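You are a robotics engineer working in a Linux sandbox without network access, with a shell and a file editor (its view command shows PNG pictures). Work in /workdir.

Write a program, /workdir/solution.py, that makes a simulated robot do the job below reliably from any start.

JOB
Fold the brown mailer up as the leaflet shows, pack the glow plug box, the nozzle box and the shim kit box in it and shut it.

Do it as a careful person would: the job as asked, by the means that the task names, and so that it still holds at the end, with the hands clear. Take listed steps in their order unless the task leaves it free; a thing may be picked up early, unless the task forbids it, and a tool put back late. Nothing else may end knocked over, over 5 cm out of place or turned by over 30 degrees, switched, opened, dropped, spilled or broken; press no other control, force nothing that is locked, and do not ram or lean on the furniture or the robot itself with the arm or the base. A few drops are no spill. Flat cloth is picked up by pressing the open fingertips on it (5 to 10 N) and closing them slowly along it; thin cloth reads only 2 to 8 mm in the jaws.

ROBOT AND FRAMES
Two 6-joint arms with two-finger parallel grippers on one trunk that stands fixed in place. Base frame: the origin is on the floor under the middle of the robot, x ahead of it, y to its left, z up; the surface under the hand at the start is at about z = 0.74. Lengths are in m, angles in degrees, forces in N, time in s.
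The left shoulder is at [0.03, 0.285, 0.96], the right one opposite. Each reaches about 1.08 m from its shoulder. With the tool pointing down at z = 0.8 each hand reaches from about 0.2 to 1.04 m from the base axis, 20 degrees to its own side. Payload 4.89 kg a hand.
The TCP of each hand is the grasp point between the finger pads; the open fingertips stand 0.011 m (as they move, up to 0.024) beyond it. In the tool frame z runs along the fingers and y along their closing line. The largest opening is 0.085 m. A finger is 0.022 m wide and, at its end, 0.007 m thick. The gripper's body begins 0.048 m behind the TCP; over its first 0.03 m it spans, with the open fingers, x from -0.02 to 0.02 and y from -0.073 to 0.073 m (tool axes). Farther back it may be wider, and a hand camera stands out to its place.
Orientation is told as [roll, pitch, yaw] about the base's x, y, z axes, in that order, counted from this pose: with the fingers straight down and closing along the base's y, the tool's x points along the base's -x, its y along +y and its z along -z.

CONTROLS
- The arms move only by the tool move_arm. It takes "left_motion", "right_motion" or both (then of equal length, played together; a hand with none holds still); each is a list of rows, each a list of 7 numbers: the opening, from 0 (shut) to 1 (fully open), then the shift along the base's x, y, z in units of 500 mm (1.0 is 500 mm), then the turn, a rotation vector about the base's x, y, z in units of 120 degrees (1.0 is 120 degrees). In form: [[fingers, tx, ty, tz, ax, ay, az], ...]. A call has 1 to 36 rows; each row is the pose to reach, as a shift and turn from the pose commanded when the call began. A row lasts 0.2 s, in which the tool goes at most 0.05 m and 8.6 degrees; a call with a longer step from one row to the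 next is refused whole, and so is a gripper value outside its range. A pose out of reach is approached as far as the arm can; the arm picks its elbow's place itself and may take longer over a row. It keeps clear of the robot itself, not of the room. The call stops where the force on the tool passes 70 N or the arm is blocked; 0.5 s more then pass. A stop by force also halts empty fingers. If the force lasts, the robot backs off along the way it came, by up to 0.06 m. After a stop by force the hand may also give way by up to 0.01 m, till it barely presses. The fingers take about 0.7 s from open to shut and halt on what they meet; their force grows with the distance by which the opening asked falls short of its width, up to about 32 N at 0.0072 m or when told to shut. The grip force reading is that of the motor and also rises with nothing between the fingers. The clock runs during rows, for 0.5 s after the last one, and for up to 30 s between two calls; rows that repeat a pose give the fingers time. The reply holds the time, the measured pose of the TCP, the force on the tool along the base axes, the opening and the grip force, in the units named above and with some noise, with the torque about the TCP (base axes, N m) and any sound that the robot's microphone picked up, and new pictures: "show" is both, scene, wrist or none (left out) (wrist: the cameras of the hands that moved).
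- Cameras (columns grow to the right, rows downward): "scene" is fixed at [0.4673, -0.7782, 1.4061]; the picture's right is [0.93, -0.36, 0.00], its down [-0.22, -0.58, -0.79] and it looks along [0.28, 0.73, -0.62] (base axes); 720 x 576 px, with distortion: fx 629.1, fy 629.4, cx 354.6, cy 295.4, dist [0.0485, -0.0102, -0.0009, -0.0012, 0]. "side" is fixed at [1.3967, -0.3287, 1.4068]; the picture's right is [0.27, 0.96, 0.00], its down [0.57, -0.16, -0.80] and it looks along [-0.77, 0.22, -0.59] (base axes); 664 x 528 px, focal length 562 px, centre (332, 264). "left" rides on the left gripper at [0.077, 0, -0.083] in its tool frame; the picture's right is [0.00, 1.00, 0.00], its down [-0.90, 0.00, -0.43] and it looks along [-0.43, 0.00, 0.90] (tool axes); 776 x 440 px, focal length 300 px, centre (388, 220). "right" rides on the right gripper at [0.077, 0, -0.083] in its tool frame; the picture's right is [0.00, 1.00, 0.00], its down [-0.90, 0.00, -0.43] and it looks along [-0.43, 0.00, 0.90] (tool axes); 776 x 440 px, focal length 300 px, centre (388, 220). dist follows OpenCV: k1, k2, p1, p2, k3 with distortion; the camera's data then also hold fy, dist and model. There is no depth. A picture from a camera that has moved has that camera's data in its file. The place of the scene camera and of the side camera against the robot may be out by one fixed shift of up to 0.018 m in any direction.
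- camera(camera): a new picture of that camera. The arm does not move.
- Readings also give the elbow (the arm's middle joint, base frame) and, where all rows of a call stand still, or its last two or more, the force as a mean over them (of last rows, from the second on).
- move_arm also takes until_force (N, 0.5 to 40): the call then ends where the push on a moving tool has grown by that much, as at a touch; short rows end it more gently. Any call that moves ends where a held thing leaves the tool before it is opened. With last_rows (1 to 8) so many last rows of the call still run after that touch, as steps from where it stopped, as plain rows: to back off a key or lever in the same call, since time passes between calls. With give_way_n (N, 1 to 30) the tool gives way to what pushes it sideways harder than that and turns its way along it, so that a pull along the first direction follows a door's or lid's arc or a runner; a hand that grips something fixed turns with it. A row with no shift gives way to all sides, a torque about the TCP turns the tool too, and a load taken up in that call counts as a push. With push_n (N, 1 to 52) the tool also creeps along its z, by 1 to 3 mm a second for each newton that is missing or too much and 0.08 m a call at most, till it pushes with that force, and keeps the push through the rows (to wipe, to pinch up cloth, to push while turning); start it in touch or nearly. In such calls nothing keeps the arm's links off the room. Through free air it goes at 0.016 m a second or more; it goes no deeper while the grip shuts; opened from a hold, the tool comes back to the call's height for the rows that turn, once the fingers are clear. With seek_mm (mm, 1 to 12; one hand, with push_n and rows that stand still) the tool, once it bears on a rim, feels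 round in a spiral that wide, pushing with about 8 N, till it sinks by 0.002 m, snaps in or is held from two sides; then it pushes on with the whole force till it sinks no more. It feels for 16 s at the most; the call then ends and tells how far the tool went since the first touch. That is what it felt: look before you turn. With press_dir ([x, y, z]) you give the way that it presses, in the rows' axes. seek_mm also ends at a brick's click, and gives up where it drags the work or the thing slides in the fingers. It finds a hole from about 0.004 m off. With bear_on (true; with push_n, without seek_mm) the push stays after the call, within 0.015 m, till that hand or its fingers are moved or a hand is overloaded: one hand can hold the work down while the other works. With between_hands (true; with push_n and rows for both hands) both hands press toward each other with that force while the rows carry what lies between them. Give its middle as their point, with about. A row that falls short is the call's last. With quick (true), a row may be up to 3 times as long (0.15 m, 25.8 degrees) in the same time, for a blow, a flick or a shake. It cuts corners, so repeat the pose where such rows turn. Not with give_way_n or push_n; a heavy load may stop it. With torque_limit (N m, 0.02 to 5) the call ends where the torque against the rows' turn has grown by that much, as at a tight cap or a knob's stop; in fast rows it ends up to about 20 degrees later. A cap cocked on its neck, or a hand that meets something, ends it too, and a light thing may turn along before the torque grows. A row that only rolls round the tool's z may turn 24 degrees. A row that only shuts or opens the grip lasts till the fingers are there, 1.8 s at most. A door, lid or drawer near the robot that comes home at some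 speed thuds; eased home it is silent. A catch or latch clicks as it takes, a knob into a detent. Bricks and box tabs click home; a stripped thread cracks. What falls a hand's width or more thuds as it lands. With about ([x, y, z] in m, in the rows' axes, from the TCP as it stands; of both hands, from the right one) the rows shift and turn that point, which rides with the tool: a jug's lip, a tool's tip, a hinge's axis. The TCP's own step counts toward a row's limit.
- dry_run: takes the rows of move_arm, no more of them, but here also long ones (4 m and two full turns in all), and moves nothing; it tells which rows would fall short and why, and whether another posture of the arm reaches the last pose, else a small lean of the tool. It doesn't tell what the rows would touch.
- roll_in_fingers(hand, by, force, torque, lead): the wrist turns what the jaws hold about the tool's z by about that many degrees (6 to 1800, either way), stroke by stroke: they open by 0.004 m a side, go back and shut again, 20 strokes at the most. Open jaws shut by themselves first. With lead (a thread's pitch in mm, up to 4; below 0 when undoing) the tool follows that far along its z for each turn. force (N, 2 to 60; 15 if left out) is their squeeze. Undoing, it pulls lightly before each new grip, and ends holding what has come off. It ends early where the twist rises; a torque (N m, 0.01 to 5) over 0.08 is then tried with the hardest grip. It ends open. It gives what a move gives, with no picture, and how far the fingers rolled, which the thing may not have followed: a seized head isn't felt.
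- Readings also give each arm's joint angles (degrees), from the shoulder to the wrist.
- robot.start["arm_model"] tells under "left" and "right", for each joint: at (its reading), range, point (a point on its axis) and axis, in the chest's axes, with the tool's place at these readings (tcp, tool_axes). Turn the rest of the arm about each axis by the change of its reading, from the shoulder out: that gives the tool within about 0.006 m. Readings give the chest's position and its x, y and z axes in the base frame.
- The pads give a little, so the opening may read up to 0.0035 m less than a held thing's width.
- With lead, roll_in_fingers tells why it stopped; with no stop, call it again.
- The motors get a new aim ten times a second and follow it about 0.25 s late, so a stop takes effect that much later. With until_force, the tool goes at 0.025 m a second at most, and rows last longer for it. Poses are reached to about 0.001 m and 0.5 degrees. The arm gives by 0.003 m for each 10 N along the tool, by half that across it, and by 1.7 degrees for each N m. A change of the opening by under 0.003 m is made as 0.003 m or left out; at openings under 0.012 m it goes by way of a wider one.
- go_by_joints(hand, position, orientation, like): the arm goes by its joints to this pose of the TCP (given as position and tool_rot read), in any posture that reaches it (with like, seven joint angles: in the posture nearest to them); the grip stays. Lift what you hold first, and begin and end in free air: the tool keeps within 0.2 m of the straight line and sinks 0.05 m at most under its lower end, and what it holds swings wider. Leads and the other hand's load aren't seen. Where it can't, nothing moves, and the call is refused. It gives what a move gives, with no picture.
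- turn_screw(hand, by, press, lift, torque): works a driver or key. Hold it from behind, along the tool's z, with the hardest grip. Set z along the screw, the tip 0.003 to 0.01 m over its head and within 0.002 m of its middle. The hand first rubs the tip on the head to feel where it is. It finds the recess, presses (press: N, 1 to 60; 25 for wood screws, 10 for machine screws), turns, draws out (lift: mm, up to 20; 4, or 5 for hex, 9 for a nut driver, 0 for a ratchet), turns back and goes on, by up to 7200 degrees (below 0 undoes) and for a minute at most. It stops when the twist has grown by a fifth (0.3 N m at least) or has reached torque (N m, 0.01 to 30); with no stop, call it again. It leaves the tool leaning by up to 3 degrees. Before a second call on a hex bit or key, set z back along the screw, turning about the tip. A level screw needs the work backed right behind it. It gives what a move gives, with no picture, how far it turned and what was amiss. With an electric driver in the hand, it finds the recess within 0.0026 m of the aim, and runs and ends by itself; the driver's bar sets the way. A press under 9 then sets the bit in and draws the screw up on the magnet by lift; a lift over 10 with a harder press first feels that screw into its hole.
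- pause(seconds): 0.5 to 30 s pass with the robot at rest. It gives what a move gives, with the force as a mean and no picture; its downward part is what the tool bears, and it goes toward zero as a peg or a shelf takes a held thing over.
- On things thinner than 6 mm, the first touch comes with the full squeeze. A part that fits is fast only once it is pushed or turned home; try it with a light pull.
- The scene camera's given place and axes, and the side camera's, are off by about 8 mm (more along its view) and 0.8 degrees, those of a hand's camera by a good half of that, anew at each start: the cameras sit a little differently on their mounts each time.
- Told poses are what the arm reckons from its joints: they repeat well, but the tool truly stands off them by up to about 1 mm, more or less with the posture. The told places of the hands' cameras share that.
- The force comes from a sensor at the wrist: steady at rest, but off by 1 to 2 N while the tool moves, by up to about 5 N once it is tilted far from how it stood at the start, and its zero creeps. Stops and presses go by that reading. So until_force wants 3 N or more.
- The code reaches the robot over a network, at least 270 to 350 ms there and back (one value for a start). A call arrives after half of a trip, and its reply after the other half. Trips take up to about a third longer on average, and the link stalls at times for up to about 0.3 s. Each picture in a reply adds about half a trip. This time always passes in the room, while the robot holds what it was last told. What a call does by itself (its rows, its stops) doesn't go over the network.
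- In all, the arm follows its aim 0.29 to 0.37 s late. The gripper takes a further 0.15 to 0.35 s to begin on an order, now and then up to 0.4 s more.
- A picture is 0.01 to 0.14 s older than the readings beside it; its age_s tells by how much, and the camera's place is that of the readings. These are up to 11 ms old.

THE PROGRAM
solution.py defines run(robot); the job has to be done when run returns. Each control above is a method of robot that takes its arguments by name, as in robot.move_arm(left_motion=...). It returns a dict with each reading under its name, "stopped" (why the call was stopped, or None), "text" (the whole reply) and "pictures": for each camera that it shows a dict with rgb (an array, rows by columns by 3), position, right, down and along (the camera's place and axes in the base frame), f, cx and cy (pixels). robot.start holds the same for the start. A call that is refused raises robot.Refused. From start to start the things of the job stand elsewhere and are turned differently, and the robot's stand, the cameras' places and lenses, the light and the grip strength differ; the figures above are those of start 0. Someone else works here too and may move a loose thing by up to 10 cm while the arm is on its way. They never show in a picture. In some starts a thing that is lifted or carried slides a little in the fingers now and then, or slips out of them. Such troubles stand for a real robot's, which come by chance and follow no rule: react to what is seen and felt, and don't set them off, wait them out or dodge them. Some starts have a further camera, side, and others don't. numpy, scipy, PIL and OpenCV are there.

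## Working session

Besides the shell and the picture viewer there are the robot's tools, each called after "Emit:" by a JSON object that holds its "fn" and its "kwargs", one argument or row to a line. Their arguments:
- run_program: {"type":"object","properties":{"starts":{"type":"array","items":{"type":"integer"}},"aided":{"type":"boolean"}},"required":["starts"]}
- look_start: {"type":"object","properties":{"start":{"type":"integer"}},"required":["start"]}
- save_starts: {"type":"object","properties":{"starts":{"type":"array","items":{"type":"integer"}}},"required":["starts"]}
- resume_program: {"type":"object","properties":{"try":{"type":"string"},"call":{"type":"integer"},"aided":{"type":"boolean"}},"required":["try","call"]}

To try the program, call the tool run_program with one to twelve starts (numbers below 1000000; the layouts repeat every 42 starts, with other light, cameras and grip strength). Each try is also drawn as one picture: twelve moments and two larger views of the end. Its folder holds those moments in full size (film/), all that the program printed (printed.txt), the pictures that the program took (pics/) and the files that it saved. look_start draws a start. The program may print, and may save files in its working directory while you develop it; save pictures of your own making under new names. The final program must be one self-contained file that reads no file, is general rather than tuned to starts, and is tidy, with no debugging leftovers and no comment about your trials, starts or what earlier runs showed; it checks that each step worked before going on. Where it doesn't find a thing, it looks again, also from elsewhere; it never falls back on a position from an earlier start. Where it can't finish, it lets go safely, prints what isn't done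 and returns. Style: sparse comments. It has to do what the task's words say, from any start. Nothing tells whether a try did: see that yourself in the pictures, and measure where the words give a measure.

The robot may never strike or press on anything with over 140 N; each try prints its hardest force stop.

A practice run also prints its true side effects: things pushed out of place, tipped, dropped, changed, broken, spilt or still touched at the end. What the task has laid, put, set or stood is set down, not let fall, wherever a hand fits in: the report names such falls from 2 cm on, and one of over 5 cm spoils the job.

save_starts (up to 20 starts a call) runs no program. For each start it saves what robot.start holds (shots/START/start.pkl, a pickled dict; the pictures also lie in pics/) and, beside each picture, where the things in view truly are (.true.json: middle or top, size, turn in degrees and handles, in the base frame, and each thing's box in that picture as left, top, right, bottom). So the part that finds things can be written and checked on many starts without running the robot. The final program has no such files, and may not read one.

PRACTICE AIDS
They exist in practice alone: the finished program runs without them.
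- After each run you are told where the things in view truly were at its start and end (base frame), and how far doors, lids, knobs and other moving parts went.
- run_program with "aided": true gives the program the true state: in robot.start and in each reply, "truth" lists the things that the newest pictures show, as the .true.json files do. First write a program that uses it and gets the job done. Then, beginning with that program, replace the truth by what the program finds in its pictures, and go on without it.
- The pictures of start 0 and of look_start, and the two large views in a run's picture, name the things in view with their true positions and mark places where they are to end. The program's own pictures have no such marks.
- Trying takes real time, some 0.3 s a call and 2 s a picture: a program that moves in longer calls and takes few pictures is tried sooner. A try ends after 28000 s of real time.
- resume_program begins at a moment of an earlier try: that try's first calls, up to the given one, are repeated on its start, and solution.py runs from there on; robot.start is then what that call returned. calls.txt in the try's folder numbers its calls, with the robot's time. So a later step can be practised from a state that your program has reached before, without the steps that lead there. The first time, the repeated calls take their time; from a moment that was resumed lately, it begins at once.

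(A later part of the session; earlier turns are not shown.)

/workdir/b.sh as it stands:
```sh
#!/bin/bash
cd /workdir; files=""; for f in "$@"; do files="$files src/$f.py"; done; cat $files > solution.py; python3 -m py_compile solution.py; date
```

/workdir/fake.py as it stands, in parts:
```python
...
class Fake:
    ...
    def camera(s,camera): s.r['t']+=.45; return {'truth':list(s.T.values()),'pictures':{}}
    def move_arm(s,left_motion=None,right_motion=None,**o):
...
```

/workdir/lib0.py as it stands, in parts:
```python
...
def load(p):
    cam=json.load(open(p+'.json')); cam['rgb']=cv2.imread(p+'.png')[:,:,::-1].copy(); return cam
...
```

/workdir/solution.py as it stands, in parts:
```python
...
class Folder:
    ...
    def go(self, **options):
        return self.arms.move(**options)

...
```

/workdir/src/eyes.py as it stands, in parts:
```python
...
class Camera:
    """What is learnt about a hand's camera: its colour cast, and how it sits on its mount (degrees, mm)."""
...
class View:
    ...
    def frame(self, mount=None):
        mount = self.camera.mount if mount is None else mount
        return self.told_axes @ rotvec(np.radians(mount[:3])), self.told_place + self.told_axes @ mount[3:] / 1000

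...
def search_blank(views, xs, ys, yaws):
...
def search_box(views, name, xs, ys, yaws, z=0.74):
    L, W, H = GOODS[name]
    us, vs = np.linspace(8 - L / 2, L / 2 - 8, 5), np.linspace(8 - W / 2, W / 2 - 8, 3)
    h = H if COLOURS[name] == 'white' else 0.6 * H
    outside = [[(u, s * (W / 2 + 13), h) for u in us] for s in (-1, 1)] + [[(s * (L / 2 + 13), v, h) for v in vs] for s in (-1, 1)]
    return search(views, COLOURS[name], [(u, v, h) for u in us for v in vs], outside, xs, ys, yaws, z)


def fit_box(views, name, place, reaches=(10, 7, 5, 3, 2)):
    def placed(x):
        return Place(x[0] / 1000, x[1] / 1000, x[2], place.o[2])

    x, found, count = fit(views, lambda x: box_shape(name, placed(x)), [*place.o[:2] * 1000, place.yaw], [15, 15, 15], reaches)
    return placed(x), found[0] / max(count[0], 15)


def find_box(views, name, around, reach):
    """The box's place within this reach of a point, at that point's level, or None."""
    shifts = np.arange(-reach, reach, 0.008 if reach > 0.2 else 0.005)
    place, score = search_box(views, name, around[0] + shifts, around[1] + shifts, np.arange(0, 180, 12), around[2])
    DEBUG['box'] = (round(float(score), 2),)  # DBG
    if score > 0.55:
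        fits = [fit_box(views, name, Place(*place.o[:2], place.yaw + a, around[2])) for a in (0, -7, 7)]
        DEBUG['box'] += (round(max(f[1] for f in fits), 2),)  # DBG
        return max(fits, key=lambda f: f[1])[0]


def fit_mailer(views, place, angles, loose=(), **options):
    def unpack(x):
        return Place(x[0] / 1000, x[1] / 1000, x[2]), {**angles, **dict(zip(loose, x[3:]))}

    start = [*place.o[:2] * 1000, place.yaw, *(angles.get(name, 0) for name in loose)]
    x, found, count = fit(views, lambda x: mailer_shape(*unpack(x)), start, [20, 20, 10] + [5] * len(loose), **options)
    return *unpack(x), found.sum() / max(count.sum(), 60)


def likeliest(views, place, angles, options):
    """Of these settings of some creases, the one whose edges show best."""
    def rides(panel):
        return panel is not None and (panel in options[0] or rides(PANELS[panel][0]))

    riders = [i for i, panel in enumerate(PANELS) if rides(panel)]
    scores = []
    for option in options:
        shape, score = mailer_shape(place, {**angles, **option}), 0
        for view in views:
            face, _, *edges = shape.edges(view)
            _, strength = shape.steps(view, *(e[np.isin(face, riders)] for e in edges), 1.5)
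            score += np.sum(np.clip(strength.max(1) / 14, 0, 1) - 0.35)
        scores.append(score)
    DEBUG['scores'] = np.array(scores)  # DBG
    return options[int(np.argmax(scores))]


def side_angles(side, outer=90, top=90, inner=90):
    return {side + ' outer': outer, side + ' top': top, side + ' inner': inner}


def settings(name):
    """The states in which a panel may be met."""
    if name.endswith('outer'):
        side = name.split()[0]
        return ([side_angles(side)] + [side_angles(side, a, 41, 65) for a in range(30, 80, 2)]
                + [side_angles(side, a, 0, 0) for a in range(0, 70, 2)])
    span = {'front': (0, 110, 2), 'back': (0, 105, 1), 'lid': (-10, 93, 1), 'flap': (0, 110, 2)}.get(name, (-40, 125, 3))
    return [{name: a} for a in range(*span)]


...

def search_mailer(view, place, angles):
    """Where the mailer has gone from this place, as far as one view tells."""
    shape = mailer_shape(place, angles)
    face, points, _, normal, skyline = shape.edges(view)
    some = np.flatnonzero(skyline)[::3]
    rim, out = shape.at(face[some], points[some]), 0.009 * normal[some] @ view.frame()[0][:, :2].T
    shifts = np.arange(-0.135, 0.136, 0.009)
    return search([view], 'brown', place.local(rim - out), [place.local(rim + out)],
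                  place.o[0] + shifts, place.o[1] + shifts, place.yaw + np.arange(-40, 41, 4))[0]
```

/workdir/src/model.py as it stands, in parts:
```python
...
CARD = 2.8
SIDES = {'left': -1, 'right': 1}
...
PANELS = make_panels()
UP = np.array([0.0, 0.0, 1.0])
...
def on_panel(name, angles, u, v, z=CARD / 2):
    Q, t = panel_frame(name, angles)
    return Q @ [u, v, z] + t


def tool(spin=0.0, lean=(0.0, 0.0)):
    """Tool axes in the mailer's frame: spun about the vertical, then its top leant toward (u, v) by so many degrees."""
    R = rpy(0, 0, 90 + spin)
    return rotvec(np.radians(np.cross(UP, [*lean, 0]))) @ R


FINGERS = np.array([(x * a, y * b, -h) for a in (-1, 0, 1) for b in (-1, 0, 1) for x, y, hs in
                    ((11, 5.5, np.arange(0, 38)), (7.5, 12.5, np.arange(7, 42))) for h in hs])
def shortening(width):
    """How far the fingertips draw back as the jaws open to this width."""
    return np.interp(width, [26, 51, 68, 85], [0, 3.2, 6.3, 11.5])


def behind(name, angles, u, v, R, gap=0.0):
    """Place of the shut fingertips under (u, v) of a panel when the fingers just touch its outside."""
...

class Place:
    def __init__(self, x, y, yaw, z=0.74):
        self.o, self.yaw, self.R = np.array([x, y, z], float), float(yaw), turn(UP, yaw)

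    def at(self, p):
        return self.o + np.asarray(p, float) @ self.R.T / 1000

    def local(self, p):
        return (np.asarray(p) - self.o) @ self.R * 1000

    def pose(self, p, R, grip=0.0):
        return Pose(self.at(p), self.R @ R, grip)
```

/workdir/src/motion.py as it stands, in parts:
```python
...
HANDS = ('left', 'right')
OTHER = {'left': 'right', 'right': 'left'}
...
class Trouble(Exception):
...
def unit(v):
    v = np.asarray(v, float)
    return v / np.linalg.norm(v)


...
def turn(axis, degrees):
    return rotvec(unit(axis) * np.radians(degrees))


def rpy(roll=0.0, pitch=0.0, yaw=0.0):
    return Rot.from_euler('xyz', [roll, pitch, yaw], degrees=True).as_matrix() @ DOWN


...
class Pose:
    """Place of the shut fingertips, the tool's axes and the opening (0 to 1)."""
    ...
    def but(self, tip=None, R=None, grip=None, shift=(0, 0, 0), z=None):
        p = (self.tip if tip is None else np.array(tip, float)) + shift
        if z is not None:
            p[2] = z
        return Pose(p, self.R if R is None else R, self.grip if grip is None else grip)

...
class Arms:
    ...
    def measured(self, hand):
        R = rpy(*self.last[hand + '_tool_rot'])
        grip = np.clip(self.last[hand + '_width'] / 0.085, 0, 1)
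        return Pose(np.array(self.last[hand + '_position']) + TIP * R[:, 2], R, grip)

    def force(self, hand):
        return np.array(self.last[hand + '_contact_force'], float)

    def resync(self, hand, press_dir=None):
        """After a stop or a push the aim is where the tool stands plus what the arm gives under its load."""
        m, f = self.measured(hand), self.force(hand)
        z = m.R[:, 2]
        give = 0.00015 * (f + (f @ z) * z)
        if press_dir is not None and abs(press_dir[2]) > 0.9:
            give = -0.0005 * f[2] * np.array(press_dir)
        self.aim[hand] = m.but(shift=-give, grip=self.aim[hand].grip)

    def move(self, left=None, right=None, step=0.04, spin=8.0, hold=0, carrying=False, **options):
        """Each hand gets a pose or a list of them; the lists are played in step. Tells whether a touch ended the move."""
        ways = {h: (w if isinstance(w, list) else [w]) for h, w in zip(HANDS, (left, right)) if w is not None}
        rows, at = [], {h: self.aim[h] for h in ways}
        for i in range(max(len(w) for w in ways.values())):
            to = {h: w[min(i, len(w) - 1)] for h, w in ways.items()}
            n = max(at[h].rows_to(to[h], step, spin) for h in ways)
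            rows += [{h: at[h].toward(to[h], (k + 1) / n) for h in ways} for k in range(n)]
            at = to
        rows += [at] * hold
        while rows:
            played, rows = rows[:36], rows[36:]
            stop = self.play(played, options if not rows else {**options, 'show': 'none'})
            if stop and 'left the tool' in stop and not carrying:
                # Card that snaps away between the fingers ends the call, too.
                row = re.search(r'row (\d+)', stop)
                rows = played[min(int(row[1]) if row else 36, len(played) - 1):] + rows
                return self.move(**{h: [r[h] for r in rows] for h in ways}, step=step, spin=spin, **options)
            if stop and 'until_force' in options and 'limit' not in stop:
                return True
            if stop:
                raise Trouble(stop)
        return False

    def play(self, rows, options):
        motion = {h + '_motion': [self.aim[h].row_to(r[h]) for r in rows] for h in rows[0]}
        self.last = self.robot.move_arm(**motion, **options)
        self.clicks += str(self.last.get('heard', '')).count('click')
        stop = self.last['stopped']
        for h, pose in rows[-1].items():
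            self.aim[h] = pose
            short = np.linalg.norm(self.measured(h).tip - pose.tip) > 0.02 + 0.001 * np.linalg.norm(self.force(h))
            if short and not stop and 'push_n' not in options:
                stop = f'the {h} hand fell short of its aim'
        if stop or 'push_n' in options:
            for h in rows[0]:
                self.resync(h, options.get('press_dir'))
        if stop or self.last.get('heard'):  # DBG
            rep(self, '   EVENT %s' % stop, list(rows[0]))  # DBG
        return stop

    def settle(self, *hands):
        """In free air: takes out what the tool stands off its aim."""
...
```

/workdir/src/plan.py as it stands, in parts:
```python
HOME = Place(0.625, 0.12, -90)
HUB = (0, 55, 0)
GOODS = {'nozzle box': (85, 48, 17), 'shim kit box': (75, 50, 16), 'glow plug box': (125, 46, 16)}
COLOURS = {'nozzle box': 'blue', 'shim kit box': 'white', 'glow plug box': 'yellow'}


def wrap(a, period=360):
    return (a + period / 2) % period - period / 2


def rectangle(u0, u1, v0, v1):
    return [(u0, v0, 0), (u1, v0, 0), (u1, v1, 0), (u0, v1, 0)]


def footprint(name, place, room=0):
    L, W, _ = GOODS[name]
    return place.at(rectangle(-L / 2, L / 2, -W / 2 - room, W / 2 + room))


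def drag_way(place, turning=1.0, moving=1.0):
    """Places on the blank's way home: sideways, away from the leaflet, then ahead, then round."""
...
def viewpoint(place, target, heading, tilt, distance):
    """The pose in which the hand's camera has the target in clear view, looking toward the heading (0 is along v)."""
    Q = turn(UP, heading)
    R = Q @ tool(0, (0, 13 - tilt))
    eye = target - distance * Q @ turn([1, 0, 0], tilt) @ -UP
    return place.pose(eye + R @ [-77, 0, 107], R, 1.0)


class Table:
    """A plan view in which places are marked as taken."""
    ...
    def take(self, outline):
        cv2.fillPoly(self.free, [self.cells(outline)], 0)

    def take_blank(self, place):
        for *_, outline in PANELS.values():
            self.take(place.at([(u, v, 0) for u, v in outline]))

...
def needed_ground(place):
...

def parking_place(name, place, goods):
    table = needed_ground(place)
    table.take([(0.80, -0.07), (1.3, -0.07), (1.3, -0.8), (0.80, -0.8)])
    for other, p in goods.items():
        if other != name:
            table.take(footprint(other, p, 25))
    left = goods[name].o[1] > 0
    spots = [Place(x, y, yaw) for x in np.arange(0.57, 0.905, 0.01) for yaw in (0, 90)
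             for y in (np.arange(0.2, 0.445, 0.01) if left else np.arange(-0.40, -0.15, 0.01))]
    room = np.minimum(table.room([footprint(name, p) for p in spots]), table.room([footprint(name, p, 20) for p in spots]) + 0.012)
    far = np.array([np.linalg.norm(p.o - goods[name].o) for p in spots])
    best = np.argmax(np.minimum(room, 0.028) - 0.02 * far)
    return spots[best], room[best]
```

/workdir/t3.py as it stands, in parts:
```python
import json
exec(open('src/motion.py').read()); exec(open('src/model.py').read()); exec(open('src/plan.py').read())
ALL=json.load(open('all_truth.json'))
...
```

View /workdir/pics/a.png

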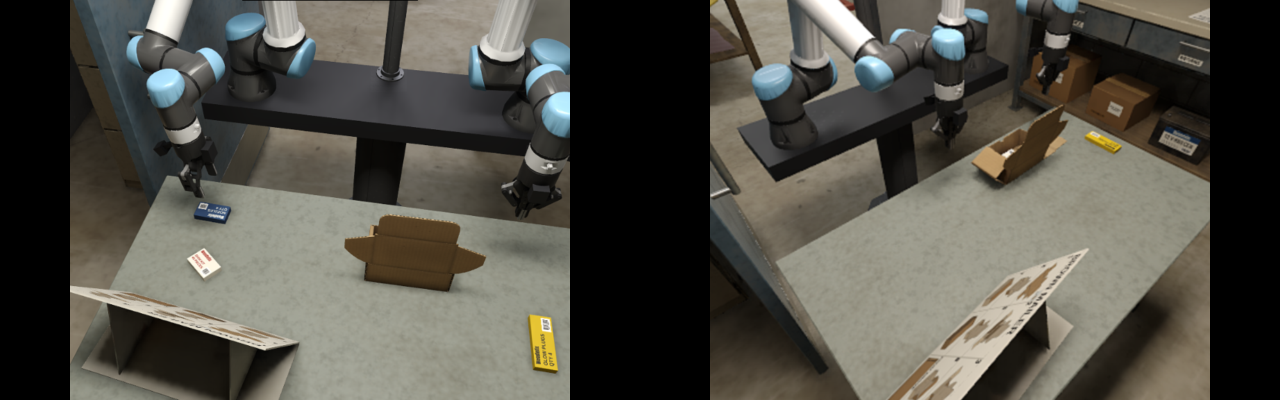

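```bash
cd /workdir && mkdir -p old/v2 && cp src/*.py old/v2/ && python3 - <<'E'
import re
s=open('src/motion.py').read()
s=s.replace("""            stop = self.play(played, options if not rows else {**options, 'show': 'none'})
""","""            stop = self.play(played, options)
""")
s=s.replace("""        self.last = self.robot.move_arm(**motion, **options)
""","""        try:
            self.last = self.robot.move_arm(**motion, **options)
        except self.robot.Refused as refusal:
            raise Trouble(f'a move was refused: {refusal}')
""")
s=s.replace("""    def resync(self""","""    def width(self, hand):
        return 1000 * self.last[hand + '_width']

    def resync(self""")
s=''.join(l for l in s.splitlines(True) if not l.rstrip().endswith('# DBG'))
open('src/motion.py','w').write(s)

s=open('src/model.py').read()
s=s.replace("""    def pose(self, p, R, grip=0.0):
        return Pose(self.at(p), self.R @ R, grip)
""","""    def pose(self, p, R, grip=0.0):
        return Pose(self.at(p), self.R @ R, grip)

    def apart(self, other, radius=0):
        \"\"\"The most, in mm, by which a point at this radius lies elsewhere in the other place.\"\"\"
        return np.linalg.norm(self.local(other.o)) + radius * np.radians(abs(wrap(self.yaw - other.yaw, 180)))
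""")
s=s.replace("""class Place:""","""def wrap(a, period=360):
    return (a + period / 2) % period - period / 2


class Place:""")
open('src/model.py','w').write(s)

s=open('src/plan.py').read()
s=s.replace("""def wrap(a, period=360):
    return (a + period / 2) % period - period / 2


""","")
s=s[:s.index('def parking_place')]+'''def handy(point, margin=0.0):
    """Whether a hand can take a box there from above: in reach, and with the right arm clear of the door beside it."""
    x, y, _ = point
    return np.hypot(x - 0.06, abs(y) - 0.42) < 0.862 - margin and y > margin - 0.318 - 0.7 * np.clip(x - 0.62, 0, 0.14)


def with_others(table, name, goods):
    table.take(LEAFLET)
    for other, place in goods.items():
        if other != name:
            table.take(footprint(other, place, 25))
    return table


def parking_place(name, place, goods):
    table = with_others(needed_ground(place), name, goods)
    ys = np.arange(0.2, 0.445, 0.01) if goods[name].o[1] > 0 else np.arange(-0.40, -0.15, 0.01)
    spots = [Place(x, y, yaw) for x in np.arange(0.57, 0.905, 0.01) for y in ys for yaw in (0, 90) if handy((x, y, 0), 0.008)]
    room = np.minimum(table.room([footprint(name, p) for p in spots]), table.room([footprint(name, p, 20) for p in spots]) + 0.012)
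    far = np.array([np.linalg.norm(p.o - goods[name].o) for p in spots])
    return spots[np.argmax(np.minimum(room, 0.028) - 0.02 * far)]


def pulling_shift(name, table, goods):
    """A short and free way, leftward or toward the robot, that takes a box to where it is handy."""
    table, start = with_others(table, name, goods), goods[name]
    shifts = [d * turn(UP, a)[:, 0] for a in range(75, 181, 15) for d in np.arange(0.03, 0.36, 0.015)]
    shifts = [s for s in shifts if handy(start.o + s, 0.025) and start.o[0] + s[0] > min(0.56, start.o[0] - 0.001)]
    room = np.min([table.room([footprint(name, start) + k * s for s in shifts]) for k in (0.4, 0.7, 1)], axis=0)
    return shifts[np.argmax(np.minimum(room, 0.02) - 0.06 * np.linalg.norm(shifts, axis=1))]
'''
s=s.replace("""COLOURS = {""","""LEAFLET = [(0.80, -0.07), (1.3, -0.07), (1.3, -0.8), (0.80, -0.8)]
COLOURS = {""")
open('src/plan.py','w').write(s)
E
cat > src/watch.py <<'E'


class Watcher:
    """Keeps track of the mailer and the boxes with the hands' cameras."""

    def __init__(self, robot):
        self.arms = Arms(robot)
        self.go = self.arms.move
        self.cameras = {h: Camera() for h in HANDS}
        self.place, self.angles, self.unsure = HOME, dict.fromkeys(PANELS, 0), []
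        self.goods = {}

    def at(self, p, R, grip=0.0):
        return self.place.pose(p, R, grip)

    def way(self, d):
        return self.place.R @ np.asarray(d, float)

    def over(self, hand, pose, z):
        """The way to a pose by the height z."""
        now = self.arms.aim[hand]
        return [now.but(z=max(z, now.tip[2])), pose.but(z=max(z, pose.tip[2])), pose]

    def fly(self, hand, way, **options):
        self.go(**{hand: way}, **options)
        self.arms.settle(hand)

    def stand_by(self, *hands):
        ways = {}
        for h in hands:
            behind_lid = self.angles['back'] > 20 and self.place.local(self.arms.aim[h].tip)[1] > 20
            ways[h] = self.over(h, HOME.pose((230 * SIDES[h], -70, 150), tool()), 1.02 if behind_lid else 0.87)
        self.go(**ways)

    def view(self, hand):
        picture = self.arms.robot.camera(camera=hand)['pictures'][hand]
        return View(picture, self.cameras[hand], self.arms.measured(hand), self.arms.measured(OTHER[hand]))

    def views(self, ways):
        self.go(**ways, hold=1)
        return [self.view(h) for h in ways]

    def overviews(self):
        """Pictures of the whole table, from other places each time."""
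        for x, u, heading, tilt in ((0.68, 230, 0, 8), (0.70, 300, -40, 14), (0.66, 150, 30, 14)):
            yield self.views({h: self.over(h, viewpoint(Place(x, 0, -90), (u * s, 20, 0), heading * s, tilt, 490), 1.02)
                              for h, s in SIDES.items()})

    def survey(self, names, blank=False):
        missing = list(names)
        for views in self.overviews():
            if blank:
                place = find_blank(views)
                self.place, blank = place or self.place, place is None
            for name in list(missing):
                where = find_box(views, name, (0.70, -0.03, 0.74), (0.3, 0.62))
                if where:
                    self.goods[name] = where
                    missing.remove(name)
            if not missing and not blank:
                return views
        raise Trouble('not to be seen: ' + ', '.join(missing + ['the blank'] * blank))

    def calibrate(self, views):
        """Learns from the flat blank how the cameras sit on the hands. Tells whether all pictures agree."""
        for hand, s in SIDES.items():
            self.stand_by(OTHER[hand])
            for target, heading, tilt, distance in (((0, 50, 0), 60, 28, 400), ((0, 50, 0), -65, 8, 340), ((110 * s, -50, 0), 0, 13, 230)):
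                views = views + self.views({hand: viewpoint(self.place, target, heading * s, tilt, distance)})
        self.place, _, share = fit_mailer(views, self.place, self.angles, reaches=(10, 8, 5, 3, 2, 2, 2), calibrate=True)
        return share > 0.8

    def expect(self, angles):
        self.angles.update(angles)
        self.unsure += [name for name in angles if name not in self.unsure]

    def look(self, *hands):
        """Reads where the mailer stands and how the panels are bent that were worked on."""
        for heading, tilt in ((53, 43), (35, 32), (68, 30)):
            views = self.views({h: viewpoint(HOME, (0, 20, 60), heading * SIDES[h], tilt, 370) for h in hands})
            readings = [read_mailer(views, self.place, self.angles, self.unsure)]
            if readings[0][2] < 0.62:
                readings += [read_mailer(views, search_mailer(v, self.place, self.angles), self.angles, self.unsure) for v in views]
            place, angles, share = max(readings, key=lambda r: r[2])
            if share > 0.42:
                self.place, self.angles, self.unsure = place, angles, []
                return views
        raise Trouble('the mailer is not to be seen')

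    def confirm(self, hand):
        """The free hand checks that the mailer still stands where both cameras saw it."""
        before = self.place
        self.look(hand)
        if before.apart(self.place, 100) > 8:
            raise Trouble('the mailer has moved')
        self.place = before
E
cat > src/fold.py <<'E'


class Folder(Watcher):
    def __init__(self, robot):
        super().__init__(robot)
        self.holder, self.back_bend, self.latched = 'left', 157, set()

    def press(self, hand, force, pull=0.22):
        self.go(**{hand: [self.arms.aim[hand]] * 8}, push_n=force, bear_on=True, press_dir=[-pull, 0, -1])

    def hold_down(self, hand, p, R, force, pull=0.22):
        self.holder, pose = hand, self.at((*p, 8), R)
        self.fly(hand, self.over(hand, pose.but(shift=(0, 0, 0.02)), 0.86))
        self.go(**{hand: pose}, step=0.008)
        self.press(hand, force, pull)

    def pinch(self, hand, u=42, lean=0, z=37):
        """Takes the front wall between the fingers."""
        self.holder, s = hand, SIDES[hand]
        pose = self.at((u * s, -56.5, z), tool(90 * s, (lean * s, 0)), 0.55)
        near = pose.but(shift=self.way([0, -max(0.006, 0.036 * np.cos(np.radians(self.angles['front']))), 0]))
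        self.fly(hand, self.over(hand, near.but(z=0.827), 0.86))
        if self.go(**{hand: near}, step=0.005, until_force=10):
            raise Trouble('a finger has met the mailer too early')
        self.go(**{hand: [pose.but(grip=g) for g in (0.3, 0.15, 0)]}, hold=3)
        self.angles['front'] = 88
        if not 1.2 < self.arms.width(hand) < 5.5:
            raise Trouble('the front wall is not between the fingers')
        return self.arms.aim[hand]

    def hold_front(self, hand, *where):
        self.stand_by(*HANDS)
        grip = self.pinch(hand, *where)
        self.press(hand, 15)
        self.confirm(OTHER[hand])
        return grip

    def let_go(self, hand):
        pose = self.arms.aim[hand]
        way = [pose.but(grip=max(0.5, pose.grip))] * 4 if self.arms.width(hand) > 1.2 else [pose]
        self.go(**{hand: way + [way[0].but(shift=-0.06 * pose.R[:, 2])]}, step=0.02)

    def turned(self, pose, point, axis, degrees):
        Q, c = turn(self.way(axis), degrees), self.place.at(point)
        return Pose(c + Q @ (pose.tip - c), Q @ pose.R, pose.grip)

    def slide_home(self):
        self.stand_by(*HANDS)
        hand = 'left' if self.place.o[1] > HOME.o[1] else 'right'
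        grip = self.pinch(hand, 42, 0, 55)
        goal = HOME.pose(self.place.local(grip.tip), self.place.R.T @ grip.R)
        self.go(**{hand: goal}, step=0.01, spin=3)
        self.place = HOME

    def drag(self, way):
        Q = turn(UP, -90 - wrap(way[-1].yaw - way[0].yaw) / 2 - way[0].yaw)

        def fingers(p, hand, z):
            return p.pose(HUB + Q @ [120 * SIDES[hand], 0, z], Q @ tool(0, (8 * SIDES[hand], 0)))

        self.go(**{h: fingers(way[0], h, 90) for h in HANDS})
        self.go(**{h: fingers(way[0], h, 20) for h in HANDS}, step=0.025)
        self.go(**{h: [fingers(way[0], h, z) for z in (8, -4)] for h in HANDS}, step=0.006, hold=1)
        self.go(**{h: [fingers(p, h, -4) for p in way] for h in HANDS}, hold=1)
        self.go(**{h: [self.arms.aim[h].but(z=z) for z in (0.75, 0.8)] for h in HANDS})

    def crease(self, hand, push, angle):
        """Presses on till the fingers truly stand at the angle, though the arm gives."""
        pose = push(angle)
        goal, along = pose.tip, unit(push(angle + 1).tip - pose.tip)
        for _ in range(5):
            self.go(**{hand: pose}, step=0.004, hold=2)
            short = (goal - self.arms.measured(hand).tip) @ along
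            if short < 0.001 or np.linalg.norm(self.arms.force(hand)) > 42:
                break
            pose = pose.but(shift=min(1.3 * short, 0.005) * along)

    def pry_front(self):
        """Lifts the front wall's edge by friction, so far that it stays off the table. Tells whether the finger held it."""
        A = self.arms
        start = self.at((35, -144, -1), tool())
        self.fly('right', self.over('right', start.but(shift=(0, 0, 0.015)), 0.78))
        self.go(right=start, step=0.005)
        self.go(right=[A.aim['right']] * 8, push_n=14, press_dir=self.way([0, 1, -0.1]).tolist())
        start, arc = A.aim['right'], np.radians(np.arange(2, 47, 2))
        self.go(right=[start.but(shift=self.way([0, 0.069 * (1 - np.cos(a)), 0.071 * np.sin(a)])) for a in arc], hold=1)
        held = np.linalg.norm(A.force('right')) > 2.5
        self.go(right=A.aim['right'].but(shift=self.way([0, -0.04, 0.004])))
        return held

    def fold_front(self):
        def push(a):
            R = tool(0, (np.interp(a, [20, 90], [0, 12]), -np.interp(a, [20, 90, 135], [42, 15, 10])))
            return self.at(behind('front', {'front': a}, 45, -56.5 - np.interp(a, [20, 50, 100, 135], [66, 56, 56, 60]), R), R)

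        self.stand_by(*HANDS)
        self.hold_down('left', (-25, 28), tool(0, (-12, 15)), 40, 0.4)
        self.confirm('right')
        self.expect({'front': self.angles['front']})
        self.go(right=self.at((35, -165, 120), tool()))
        if self.angles['front'] < 12 and not any(self.pry_front() for _ in range(5)):
            raise Trouble('the front wall slips off the finger')
        under = self.at((45, -128, 9), tool(0, (0, -42)))
        self.fly('right', under.but(shift=self.way([0, -0.035, 0.016])))
        self.go(right=[under.but(shift=self.way([0, -0.025, 0])), under], step=0.01)
        self.go(right=[push(a) for a in np.arange(28, 144, 5)], step=0.01)
        self.expect({'front': 84, 'left front ear': -26, 'right front ear': -26})
        self.crease('right', push, 155)
        self.go(right=[push(a) for a in np.arange(140, 60, -10)], step=0.02)

    def fold_back(self):
        def push(a):
            R = tool(90, (-np.interp(a, [0, 60], [60, 50]), np.interp(a, [0, 90], [0, 10])))
            return self.at(behind('flap', {'back': a}, -66, 276, R), R)

        def press(a, r=58):
            R = tool(90, (-np.interp(r, [58, 200], [22, 45]), np.interp(a, [120, 150], [15, 5])))
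            panel = 'back' if r < 70 else 'lid' if r < 175 else 'flap'
            return self.at(behind(panel, {'back': a}, -np.interp(r, [58, 200], [35, 62]), 56.5 + r, R), R)

        self.stand_by(*HANDS)
        rest = int(self.angles['back'])
        if rest < 25:
            grip = self.pinch('right')
            self.confirm('left')
            self.expect({'back': 50, 'front': 80})
            under = self.at((-68, 276, 13), tool(90, (-62, 0)))
            outside = under.but(shift=self.way([-0.05, 0, 0.01]))
            self.fly('left', self.over('left', outside.but(shift=(0, 0, 0.02)), 0.88))
            self.go(left=outside, step=0.01)
            self.go(right=self.turned(grip, (253, 0, 0), (0, 1, 0), 10), step=0.008)
            self.go(left=under, step=0.015)
            self.go(right=grip, step=0.008)
            self.let_go('right')
            self.hold_down('right', (30, -12), tool(0, (10, -15)), 25)
            self.go(left=[push(a) for a in range(15, 96, 5)], step=0.02)
            self.go(left=[push(a) for a in range(90, 34, -5)], step=0.02)
            self.hold_down('right', (172, 20), tool(90, (28, 0)), 30)
            first = 40
        else:
            if rest > 75:
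                self.back_bend = min(self.back_bend + 89 - self.angles['back'], 164)
            self.hold_down('right', (172, 20), tool(90, (28, 0)), 30)
            self.confirm('left')
            first = rest - 12
            self.fly('left', self.over('left', push(first).but(shift=self.way([-0.06, 0, 0])), 1.02))
        self.expect({'back': 87, 'left back ear': -15, 'right back ear': -15})
        self.go(left=[push(a) for a in range(first, 121, 5)], step=0.02)
        self.go(left=[press(122, r) for r in (200, 165, 130, 95, 58)], step=0.015)
        self.go(left=[press(a) for a in (127, 133, 139, 145)], step=0.01)
        self.crease('left', press, self.back_bend)
        self.go(left=[press(a) for a in (140, 130, 122)], step=0.01)
        self.go(left=[press(122, r) for r in (95, 130, 165, 200)], step=0.02)
        self.go(left=[push(a) for a in range(120, 64, -5)], step=0.02)

    def swing_in(self, name, v, lean, swings, most):
        """Bends an ear or a wing far in with a finger from the side, so that it springs back to square."""
        side = name.split()[0]
        s, k = SIDES[side], np.sign(v)

        def push(a):
            R = turn(UP, s * k * np.interp(a, [-40, 0, 60, 160], swings)) @ tool(0, (lean * s, 0))
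            return self.at(behind(name, {'front': 90, 'back': 87, name: a}, s * 134, v, R), R)

        if 76 < self.angles[name] < 110:
            return
        first = {'front': -42, 'back': -34, 'wing': -30}[name.split()[1]]
        start = push(first)
        self.expect({name: 88})
        self.fly(side, [self.at((s * 215, 0, 110), tool(0, (35 * s, 0))), start.but(shift=self.way([s * 0.06, 0, 0.03]))])
        self.go(**{side: start})
        self.go(**{side: [push(a) for a in [*range(first + 10, most - 4, 10), most]]}, step=0.01, hold=4)
        self.go(**{side: [push(a) for a in range(150, 69, -10)]}, step=0.015)
        self.go(**{side: self.arms.aim[side].but(shift=self.way([s * 0.07, 0, 0.04]))})

    def fold_ears(self, side):
        self.hold_front(OTHER[side], 64, 8)
        self.stand_by(side)
        self.expect({'back': 74})
        self.swing_in(side + ' back ear', 74.5, 54, [42, 25, 0, -30], 168)
        self.swing_in(side + ' front ear', -74.5, 45, [55, 28, 0, -5], 163)

    def fold_wing(self, side):
        self.hold_front(OTHER[side], 42, 0, 55)
        self.stand_by(side)
        self.swing_in(side + ' wing', 180, 45, [30, 22, 0, -35], 168)

    def right_back(self, hand):
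        """Stands the back wall upright, as its ear would else keep the side's tabs from their slots."""
        s = SIDES[hand]

        def push(a):
            R = tool(0, (12 * s, 0))
            return self.at(behind('flap', {'back': a}, 45 * s, 282, R), R)

        for most in (90.5, 94, 98):
            if self.angles['back'] >= 86.5:
                break
            first = min(self.angles['back'] - 7, 78)
            self.expect({'back': 88})
            self.go(**{hand: self.over(hand, push(first), 1.03)})
            self.go(**{hand: [push(a) for a in np.linspace(first, most, 5)]}, step=0.015, hold=2)
            self.go(**{hand: [push(78), push(78).but(z=1.03)]})
            self.stand_by(hand)
            self.confirm(hand)

    def jaws(self, side, width, z, outer=101, v=-12, lean=8):
        """The open hand astride a side wall, with the outer finger at this u."""
        R = tool(0, (0, -lean))
        return self.at(np.array([SIDES[side] * (outer - width / 2), v, z]) + shortening(width) * R[:, 2], R, width / 85)

    def astride(self, side, inner, outer):
        u, _, z = on_panel(side + ' inner', side_angles(side, inner=inner), SIDES[side] * 224, 0, 0)
        return self.jaws(side, outer - abs(u), z, outer)

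    def raise_side(self, side, grip):
        """Stands a side up and lays its inner wall over, level, between the open fingers."""
        s, holder = SIDES[side], OTHER[side]

        def push(a, top=0.0, w=0.0, lean=40.0, r=240):
            R = tool(0, (s * lean, -8))
            tip = behind(side + ' inner', side_angles(side, a, top, 0), s * r, -12, R)
            return self.at(tip + s * w / 2 * R[:, 1] * np.sign(R[0, 1]) + shortening(w) * R[:, 2], R, w / 85)

        under = self.at((s * 234, -15, 8), tool(0, (s * 40, -8)))
        outside = under.but(shift=self.way([s * 0.04, 0, 0.006]))
        self.fly(side, [outside.but(shift=(0, 0, 0.04))])
        self.go(**{side: outside}, step=0.02)
        pivot = 100 if self.angles[holder + ' outer'] > 80 else 253
        self.go(**{holder: self.turned(grip, (-s * pivot, 0, 0), (0, 1, 0), -s * np.degrees(46 / (253 + pivot)))}, step=0.008)
        self.go(**{side: under}, step=0.01)
        self.go(**{holder: grip}, step=0.008)
        self.press(holder, 15)
        self.go(**{side: [push(a, 0, 0, np.interp(a, [50, 90], [40, 25])) for a in range(15, 96, 5)]}, step=0.015)
        self.go(**{side: [push(90, t, 64 * t / 90, 25 * (1 - t / 90), np.interp(t, [0, 90], [240, 224])) for t in range(15, 91, 15)]}, step=0.01)
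        self.go(**{side: [self.astride(side, a, np.interp(a, [15, 40], [110, 101])) for a in (5, 10, 20)]}, step=0.005)

    def catch_side(self, side, outer):
        """Takes a side that has sprung back between the open fingers again."""
        s, pose = SIDES[side], self.astride(side, 24, 106)
        way = [self.turned(pose, (s * 98.3, 0, 0), (0, s, 0), a) for a in np.linspace(min(max(96 - outer, 0), 52), 0, 10)]
        self.fly(side, way[0].but(shift=-0.06 * way[0].R[:, 2]))
        self.go(**{side: way}, step=0.008)

    def roll_side(self, side):
        """Rolls the inner wall down between the fingers and presses its tabs home, with the palm and then with the fingertips."""
        A, s, clicks = self.arms, SIDES[side], self.arms.clicks
        way = [self.astride(side, a, np.interp(a, [15, 40], [110, 101])) for a in (30, 40, 50, 60)]
        self.go(**{side: way + [self.jaws(side, 31, 30), self.jaws(side, 30, 16)]}, step=0.005, hold=1)
        self.go(**{side: [self.jaws(side, w, 16, 100) for w in (26, 26, 22, 22, 18, 18, 14, 14, 11, 11)]}, hold=2)
        if A.clicks == clicks:
            self.go(**{side: [self.jaws(side, 16, 16, 102)] * 2 + [self.jaws(side, w, 24, 100, 8, 25) for w in (16, 11, 11, 11)]}, step=0.005)
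            for z in (14, 9, 5, 2):
                self.go(**{side: self.jaws(side, 11, z, 100, 8, 25)}, step=0.0025, hold=1)
                if A.force(side)[2] > (12 if A.clicks > clicks else 27):
                    break
        loose = A.aim[side].but(grip=0.35)
        self.go(**{side: [loose] * 4 + [loose.but(z=0.834)]}, step=0.02)
        self.fly(side, [self.at((s * 94.5, 0, 90), tool())], hold=3)
        self.go(**{side: self.at((s * 94.5, 0, 80), tool())}, step=0.005)
        self.press(side, 28)
        self.go(**{side: self.at((s * 110, -20, 120), tool())})
        if A.clicks > clicks:
            self.latched.add(side)

    def fold_side(self, side):
        grip = self.hold_front(OTHER[side], 64, 8)
        self.right_back(side)
        self.stand_by(side)
        outer, top = self.angles[side + ' outer'], self.angles[side + ' top']
        self.angles.update(side_angles(side))
        self.expect({'back': 88, side + ' outer': 90})
        if top < 20:
            self.raise_side(side, grip)
        else:
            self.catch_side(side, outer)
        self.roll_side(side)

    def hold_rim(self):
        self.stand_by(*HANDS)
        self.holder, pose = 'right', self.at((93, -47, 83), tool(0, (30, 0)))
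        self.fly('right', [pose.but(shift=(0, -0.02, 0.03))])
        self.go(right=pose, step=0.008)
        self.press('right', 22)
        self.confirm('left')

    def crease_flap(self):
        """Bends the flap by its edge, with the lid held open."""
        def hold(flap, lid, grip=0.0, out=0):
            R = tool(-90, (0, -(flap + lid - 2)))
            return self.at(on_panel('flap', {'back': 88, 'lid': lid, 'flap': flap}, 0, 277 + out), R, grip)

        flap, lid = self.angles['flap'], self.angles['lid']
        self.expect({'lid': -2, 'flap': 52})
        self.fly('left', self.over('left', hold(flap, lid, 0.6, 45), 1.02))
        self.go(left=[hold(flap, lid, g) for g in (0.6, 0.3, 0.15, 0)], step=0.02, hold=3)
        self.go(left=[hold(*a) for a in np.linspace((flap, lid), (105, -23 - max(lid, 0) / 2), 22)], hold=2)
        self.go(left=[hold(f, -0.22 * f) for f in range(100, 59, -10)] + [hold(60, -13, 0.6)] * 4 + [hold(60, -13, 0.6, 50)], step=0.02)

    def shut(self):
        """With one finger on the lid and one on the flap, curls the flap in and steers it behind the front wall."""
        def between(rear, front):
            line, w = unit(rear - front), np.linalg.norm(rear - front)
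            R = tool(-90, (0, -np.degrees(np.arctan2(line[2], line[1]))))
            return self.at((rear + front) / 2 + shortening(w) * R[:, 2], R, w / 85)

        def on_lid(lid, v=201):
            return on_panel('lid', {'back': 89, 'lid': lid}, 0, v, 0)

        def on_flap(lid, flap, v):
            return on_panel('flap', {'back': 89, 'lid': lid, 'flap': flap}, 0, v, 0)

        def jaws(lid, flap):
            return between(on_lid(lid, np.interp(flap, [55, 114], [222, 201])), on_flap(lid, flap, np.interp(flap, [55, 114], [280, 284])))

        self.hold_rim()
        if not (42 < self.angles['flap'] < 66 and abs(self.angles['lid']) < 12):
            self.crease_flap()
            self.confirm('left')
        if not (42 < self.angles['flap'] < 66 and abs(self.angles['lid']) < 12):
            raise Trouble('the flap is not creased')
        front = on_flap(self.angles['lid'] + self.angles['back'] - 91, self.angles['flap'] - 16, 277)
        start = between(front + [0, 48, -27], front)
        self.expect({'lid': 90, 'flap': 90, 'left wing': 90, 'right wing': 90})
        self.fly('left', self.over('left', start.but(shift=-0.04 * start.R[:, 2]), 1.0))
        self.go(left=start, step=0.01)
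        self.go(left=[between(on_lid(-6, 218), on_flap(-6, 76, 282)), jaws(0, 86)], step=0.005, hold=2)
        self.go(left=[jaws(np.interp(f, [86, 114], [0, 25]), f) for f in (92, 98, 104, 109, 114)], step=0.005, hold=2)
        self.go(left=[jaws(a, 114) for a in range(30, 51, 5)], step=0.008)
        self.go(left=[between(on_lid(a), on_flap(a, 114, v)) for a, v in ((54, 284), (58, 283), (62, 280), (66, 275))], step=0.005)
        self.go(left=[between(on_lid(a), np.array([0, v, z])) for a, v, z in ((70, -54, 85), (75, -60, 85), (79, -65, 83))], step=0.005)
        self.go(right=self.arms.aim['right'].but(shift=self.way([0.03, -0.01, 0.035])))
        self.go(left=[between(on_lid(a), np.array([0, v, z])) for a, v, z in ((84, -68, 80), (90, -69, 77))], step=0.005, hold=1)
        self.press('left', 15)
        self.go(left=self.arms.aim['left'].but(shift=(0, 0, 0.07)), step=0.01)

    def open_lid(self):
        self.hold_rim()
        self.crease_flap()
        self.expect({'left wing': 90, 'right wing': 90})
E
cat > src/job.py <<'E'


class Packer(Folder):
    def __init__(self, robot):
        super().__init__(robot)
        self.load = None

    def hand_for(self, name):
        return 'left' if self.goods[name].o[1] > 0 else 'right'

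    def pull_in(self, name):
        """Draws a box along the table under a leaning finger."""
        table, hand, start = Table(), self.hand_for(name), self.goods[name].o
        if self.angles['back'] < 20:
            table.take_blank(self.place)
        else:
            table.take(self.place.at(rectangle(-200, 200, -100, 130)))
        shift = pulling_shift(name, table, self.goods)

        def finger(s, height):
            point = start + s * shift + UP * (GOODS[name][2] + height) / 1000
            aside = np.degrees(np.arcsin(np.clip((-0.29 - point[1]) / 0.266, 0.17, 0.82)))
            R = HOME.R @ (tool(90, (-aside, 0)) if start[1] < -0.3 else tool(0, (0, -25)))
            pads = FINGERS @ R.T / 1000
            return Pose(point - pads[pads[:, 2] < pads[:, 2].min() + 1e-4].mean(0), R)

        self.fly(hand, self.over(hand, finger(0, 20), 0.86))
        self.go(**{hand: finger(0, -2.5)}, step=0.005, hold=1)
        self.go(**{hand: [finger(s, -2.5) for s in np.linspace(0, 1, 8)]}, step=0.012, hold=1)
        self.go(**{hand: [finger(1, 10), finger(1, 60)]}, step=0.02)

    def carry(self, way, **options):
        hand, name, _ = self.load
        grip = self.arms.aim[hand].grip
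        touched = self.go(**{hand: [p.but(grip=grip) for p in way]}, carrying=True, **options)
        if not self.holds():
            raise Trouble(f'the {name} has slipped from the fingers')
        return touched

    def holds(self):
        hand, name, _ = self.load
        return abs(self.arms.width(hand) - GOODS[name][1]) < 2.2

    def grasp(self, name, R, like, room=24):
        """Comes down on a box in stages, with a look at each, and lifts it. Gives the tool's axes in the box's frame."""
        hand, W = self.hand_for(name), GOODS[name][1]
        for height, leeway in ((70, 40), (28, 16), (2, 12)):
            where = self.goods[name]
            pose = where.pose((0, 0, height), hold_for(where, R, like), (W + room) / 85)
            like = pose.R
            if height > 10:
                self.fly(hand, self.over(hand, pose, 0.85) if height > 50 else pose, hold=1)
            elif self.go(**{hand: pose}, step=0.005, until_force=6):
                raise Trouble(f'a finger has come down on the {name}')
            seen = find_box([self.view(hand)], name, where.o, (0.05, 0.05), where)
            if seen is None or seen.apart(where, 40) > leeway:
                raise Trouble(f'the {name} has moved')
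            self.goods[name] = seen
        self.go(**{hand: [pose.but(grip=(W + 4) / 85)] * 3 + [pose.but(grip=(W - 4) / 85)] * 4})
        self.load = hand, name, [pose]
        self.carry([pose.but(shift=0.033 * UP)], step=0.015)
        return where.R.T @ pose.R

    def set_down(self, pose):
        hand = self.load[0]
        self.carry([pose.but(shift=0.01 * UP)], step=0.02)
        self.carry([pose], step=0.004, hold=1)
        self.load, loose = None, pose.but(grip=self.arms.aim[hand].grip + 13 / 85)
        self.go(**{hand: [loose] * 4 + [loose.but(z=0.85)]}, step=0.02)

    def park(self, name):
        spot = parking_place(name, self.place, self.goods)
        R = self.grasp(name, tool(-90), rpy())
        goal = spot.pose((0, 0, 2), hold_for(spot, R, rpy() + self.arms.aim[self.load[0]].R))
        self.carry([goal.but(z=0.775)], step=0.03)
        self.set_down(goal)

    def berth(self, name, level):
        """The small boxes lie from front to back, the long one across them."""
        long_box = GOODS[name][0] > 100
        x, y, z = self.place.at((0, -10 if long_box else 4, level))
        return Place(x, y, self.place.yaw + (0 if long_box else 90), z)

    def pack(self, name, level):
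        self.stand_by(*HANDS)
        inside = self.goods[name].o[2] > 0.741
        for _ in range(0 if inside else 4):
            self.survey([name])
            self.stand_by(*HANDS)
            if handy(self.goods[name].o):
                break
            self.pull_in(name)
        if not handy(self.goods[name].o):
            raise Trouble(f'the {name} is out of reach')
        hand = self.hand_for(name)
        R = tool(90 * SIDES[hand]) if GOODS[name][0] > 100 else tool(0, (0, -8))
        in_box = self.berth(name, level).R.T @ self.place.R @ R
        self.grasp(name, in_box, rpy(0, 0, -20) + self.place.R @ R, 12 if inside else 24)
        lifted = self.arms.aim[hand]
        u, v, _ = self.place.local(lifted.tip)
        s, way = np.sign(u), [lifted.but(z=0.84)]
        if abs(u) > 200 or v > 60:
            way = [lifted.but(tip=self.place.at((s * max(abs(u), 250), v, 35))), self.at((s * 245, -30, 45), R)]
            self.carry(way, step=0.03)
            self.confirm(OTHER[hand])
            self.stand_by(OTHER[hand])
            self.load[2].extend([lifted, *way])
            way = [self.at((s * 190, -30, 100), R)]
        goal = self.berth(name, level).pose((0, 0, 2), in_box)
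        way += [self.at((s * 40, -30, 100), R), goal.but(z=0.84)]
        self.carry(way, step=0.03, hold=1)
        self.load[2].extend(way)
        if self.carry([goal.but(shift=0.015 * UP)], step=0.005, until_force=5):
            raise Trouble(f'the {name} does not go in')
        self.set_down(goal)
        self.go(**{hand: self.at((SIDES[hand] * 30, -40, 115), R, self.arms.aim[hand].grip)})

    def is_packed(self, name, level, views):
        berth = self.berth(name, level)
        seen = find_box(views, name, berth.o, (0.06, 0.04), berth)
        self.goods[name] = seen or Place(0, 0, 0)
        if seen is None:
            return False
        u, v, _ = self.place.local(footprint(name, seen)).T
        return np.abs(u).max() < 80 and v.min() > -46 and np.abs(berth.local(seen.o)).max() < 18

    def withdraw(self):
        """Puts back a box that is still held and takes the hands off the work, the holding one last."""
        if self.load and self.holds():
            first, *way = self.load[2]
            self.carry(way[::-1] + [first.but(shift=0.033 * UP)], step=0.03)
            self.set_down(first)
        self.load = None
        for hand in (OTHER[self.holder], self.holder):
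            pose = self.arms.aim[hand]
            if pose.tip[2] < 0.85 or self.place.local(pose.tip)[1] > 20 or 1.2 < self.arms.width(hand) < 20:
                self.let_go(hand)
            self.stand_by(hand)


def hold_for(where, R, like):
    """The tool's axes R in a box's frame, or those turned by half a turn, whichever come nearer to like."""
    return max((R, turn(UP, 180) @ R), key=lambda R: np.trace(where.R @ R @ like.T))


class Job(Packer):
    def attempt(self, step, *arguments):
        try:
            step(*arguments)
        except Trouble as trouble:
            print('Trying again:', trouble)
        self.withdraw()

    def bring_home(self):
        """Clears the ground that the folding needs and drags the blank to where both hands reach all of it."""
        for _ in range(20):
            views = self.survey(GOODS, blank=True)
            ground = needed_ground(self.place)
            in_the_way = [name for name, p in self.goods.items() if ground.room([footprint(name, p)])[0] < 0.009]
            by = abs(wrap(self.place.yaw - HOME.yaw))
            if in_the_way:
                self.attempt(self.park if handy(self.goods[in_the_way[0]].o) else self.pull_in, in_the_way[0])
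            elif self.place.apart(HOME) > 12 or by > 2.5:
                turn_later = by > 30 and np.linalg.norm(self.place.at(HUB) - HOME.at(HUB)) > 0.04
                self.attempt(self.drag, drag_way(self.place, 0 if turn_later else min(1.1, 92 / max(by, 1)), 1.06))
            elif self.calibrate(views):
                return
        raise Trouble('the blank does not come into place')

    def insist(self, what, done, step, *arguments, tries=4):
        """Repeats a step till the pictures bear it out."""
        for _ in range(tries):
            if self.place.apart(HOME, 200) > 45:
                if self.angles['front'] < 60:
                    self.bring_home()
                else:
                    self.attempt(self.slide_home)
                    self.look(*HANDS)
            self.attempt(step, *arguments)
            if done(self.look(*HANDS)):
                return
        raise Trouble(what)

    def square(self, *names, least=76):
        return all(least < self.angles[name] < 110 for name in names)

    def fold_tray(self):
        self.insist('the front wall does not stand', lambda _: self.square('front', least=72), self.fold_front)
        self.insist('the back wall does not stand', lambda _: self.square('back', least=86.5 if self.back_bend < 162 else 80), self.fold_back, tries=6)
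        for side in HANDS:
            self.insist(f'the {side} ears do not stay in', lambda _: self.square(side + ' front ear', side + ' back ear'), self.fold_ears, side)
        for side in HANDS[::-1]:
            self.insist(f'the {side} side does not latch', lambda _: side in self.latched and self.square(side + ' outer'), self.fold_side, side)

    def fill(self):
        level = CARD
        for name in sorted(GOODS, key=lambda name: (GOODS[name][0] > 100, abs(self.goods[name].o[1]))):
            self.insist(f'the {name} is not packed', lambda views: self.is_packed(name, level, views), self.pack, name, level, tries=6)
            level += GOODS[name][2]
            del self.goods[name]

    def close(self):
        for _ in range(4):
            if self.angles['lid'] > 12:
                self.insist('the lid does not open again', lambda _: self.angles['lid'] < 12, self.open_lid)
            for side in HANDS:
                if not self.square(side + ' wing'):
                    self.insist(f'the {side} wing does not stay in', lambda _: self.square(side + ' wing'), self.fold_wing, side)
            self.insist('', lambda _: True, self.shut)
            if self.square('lid', least=85) and self.square('flap', 'left wing', 'right wing'):
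                return
        raise Trouble('the lid does not stay shut')


def run(robot):
    job = Job(robot)
    tasks = {'placing the blank': job.bring_home, 'folding the mailer up': job.fold_tray,
             'packing the boxes': job.fill, 'shutting the mailer': job.close}
    try:
        for name in list(tasks):
            tasks[name]()
            del tasks[name]
        print('The mailer is folded, packed and shut.')
    except Trouble as trouble:
        print(f'Not done: {", ".join(tasks)} ({trouble}).')
        try:
            job.withdraw()
        except Trouble as trouble:
            print(f'The hands may not be clear ({trouble}).')
E
python3 - <<'E'
s=open('/workdir/src/eyes.py').read()
s=''.join(l for l in s.splitlines(True) if not l.rstrip().endswith('# DBG'))
a=s.index('def find_box'); b=s.index('def fit_mailer')
s=s[:a]+'''def find_box(views, name, around, reach, expected=None):
    """The box's place within this reach of a point, at that point's level, or None."""
    xs, ys = (c + np.arange(-r, r, 0.008 if r > 0.2 else 0.004) for c, r in zip(around, reach))
    place, score = search_box(views, name, xs, ys, np.arange(0, 180, 12), around[2])
    guesses = [Place(*place.o[:2], place.yaw + a, around[2]) for a in (0, -7, 7)] + [expected] * bool(expected)
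    place, share = max((fit_box(views, name, guess) for guess in guesses), key=lambda f: f[1])
    return place if score + share > 1.1 else None


'''+s[b:]
s=s.replace('''def likeliest(''','''def find_blank(views):
    for view in views:
        view.camera.mount = np.zeros(6)
    place, score = search_blank(views, np.arange(0.42, 0.9, 0.015), np.arange(-0.25, 0.32, 0.015), np.arange(0, 360, 6))
    place = fit_mailer(views, place, {}, reaches=(10, 8, 5))[0]
    place, _, share = fit_mailer(views, place, {}, reaches=(6, 4, 3, 2), calibrate=True)
    return place if score > 0.25 and share > 0.65 else None


def likeliest(''')
a=s.index('def settings'); b=s.index('def search_mailer')
s=s[:a]+'''def settings(name, angles):
    """The states in which a panel may be met."""
    if name.endswith('outer'):
        side = name.split()[0]
        return ([side_angles(side)] + [side_angles(side, a, 41, 65) for a in range(30, 76, 2)]
                + [side_angles(side, a, top, 0) for a in range(0, 66, 2) for top in (0, 41)])
    if angles['lid'] > 70 and name.endswith(('wing', 'flap')):
        return [{name: a} for a in (90, *range(0, 70 if name == 'flap' else 30, 3))]
    span = {'front': (0, 110, 2), 'back': (0, 105, 1), 'lid': (-20, 93, 1), 'flap': (-10, 110, 2)}.get(name, (-40, 125, 3))
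    return [{name: a} for a in range(*span)]


def read_mailer(views, place, angles, unsure):
    """Place and angles of the mailer near this place, and the share of its edges that bear them out."""
    place = fit_mailer(views, place, angles, reaches=(10, 6, 3))[0]
    for name in filter(unsure.__contains__, PANELS):
        angles = {**angles, **likeliest(views, place, angles, settings(name, angles))}
    loose = [name for name in PANELS if name in unsure or name in ('front', 'back', 'lid') and 60 < angles[name]]
    return fit_mailer(views, place, angles, loose, reaches=(6, 4, 3, 2, 2))


'''+s[b:]
open('/workdir/src/eyes.py','w').write(s)
E
```

```text
(no output)
```

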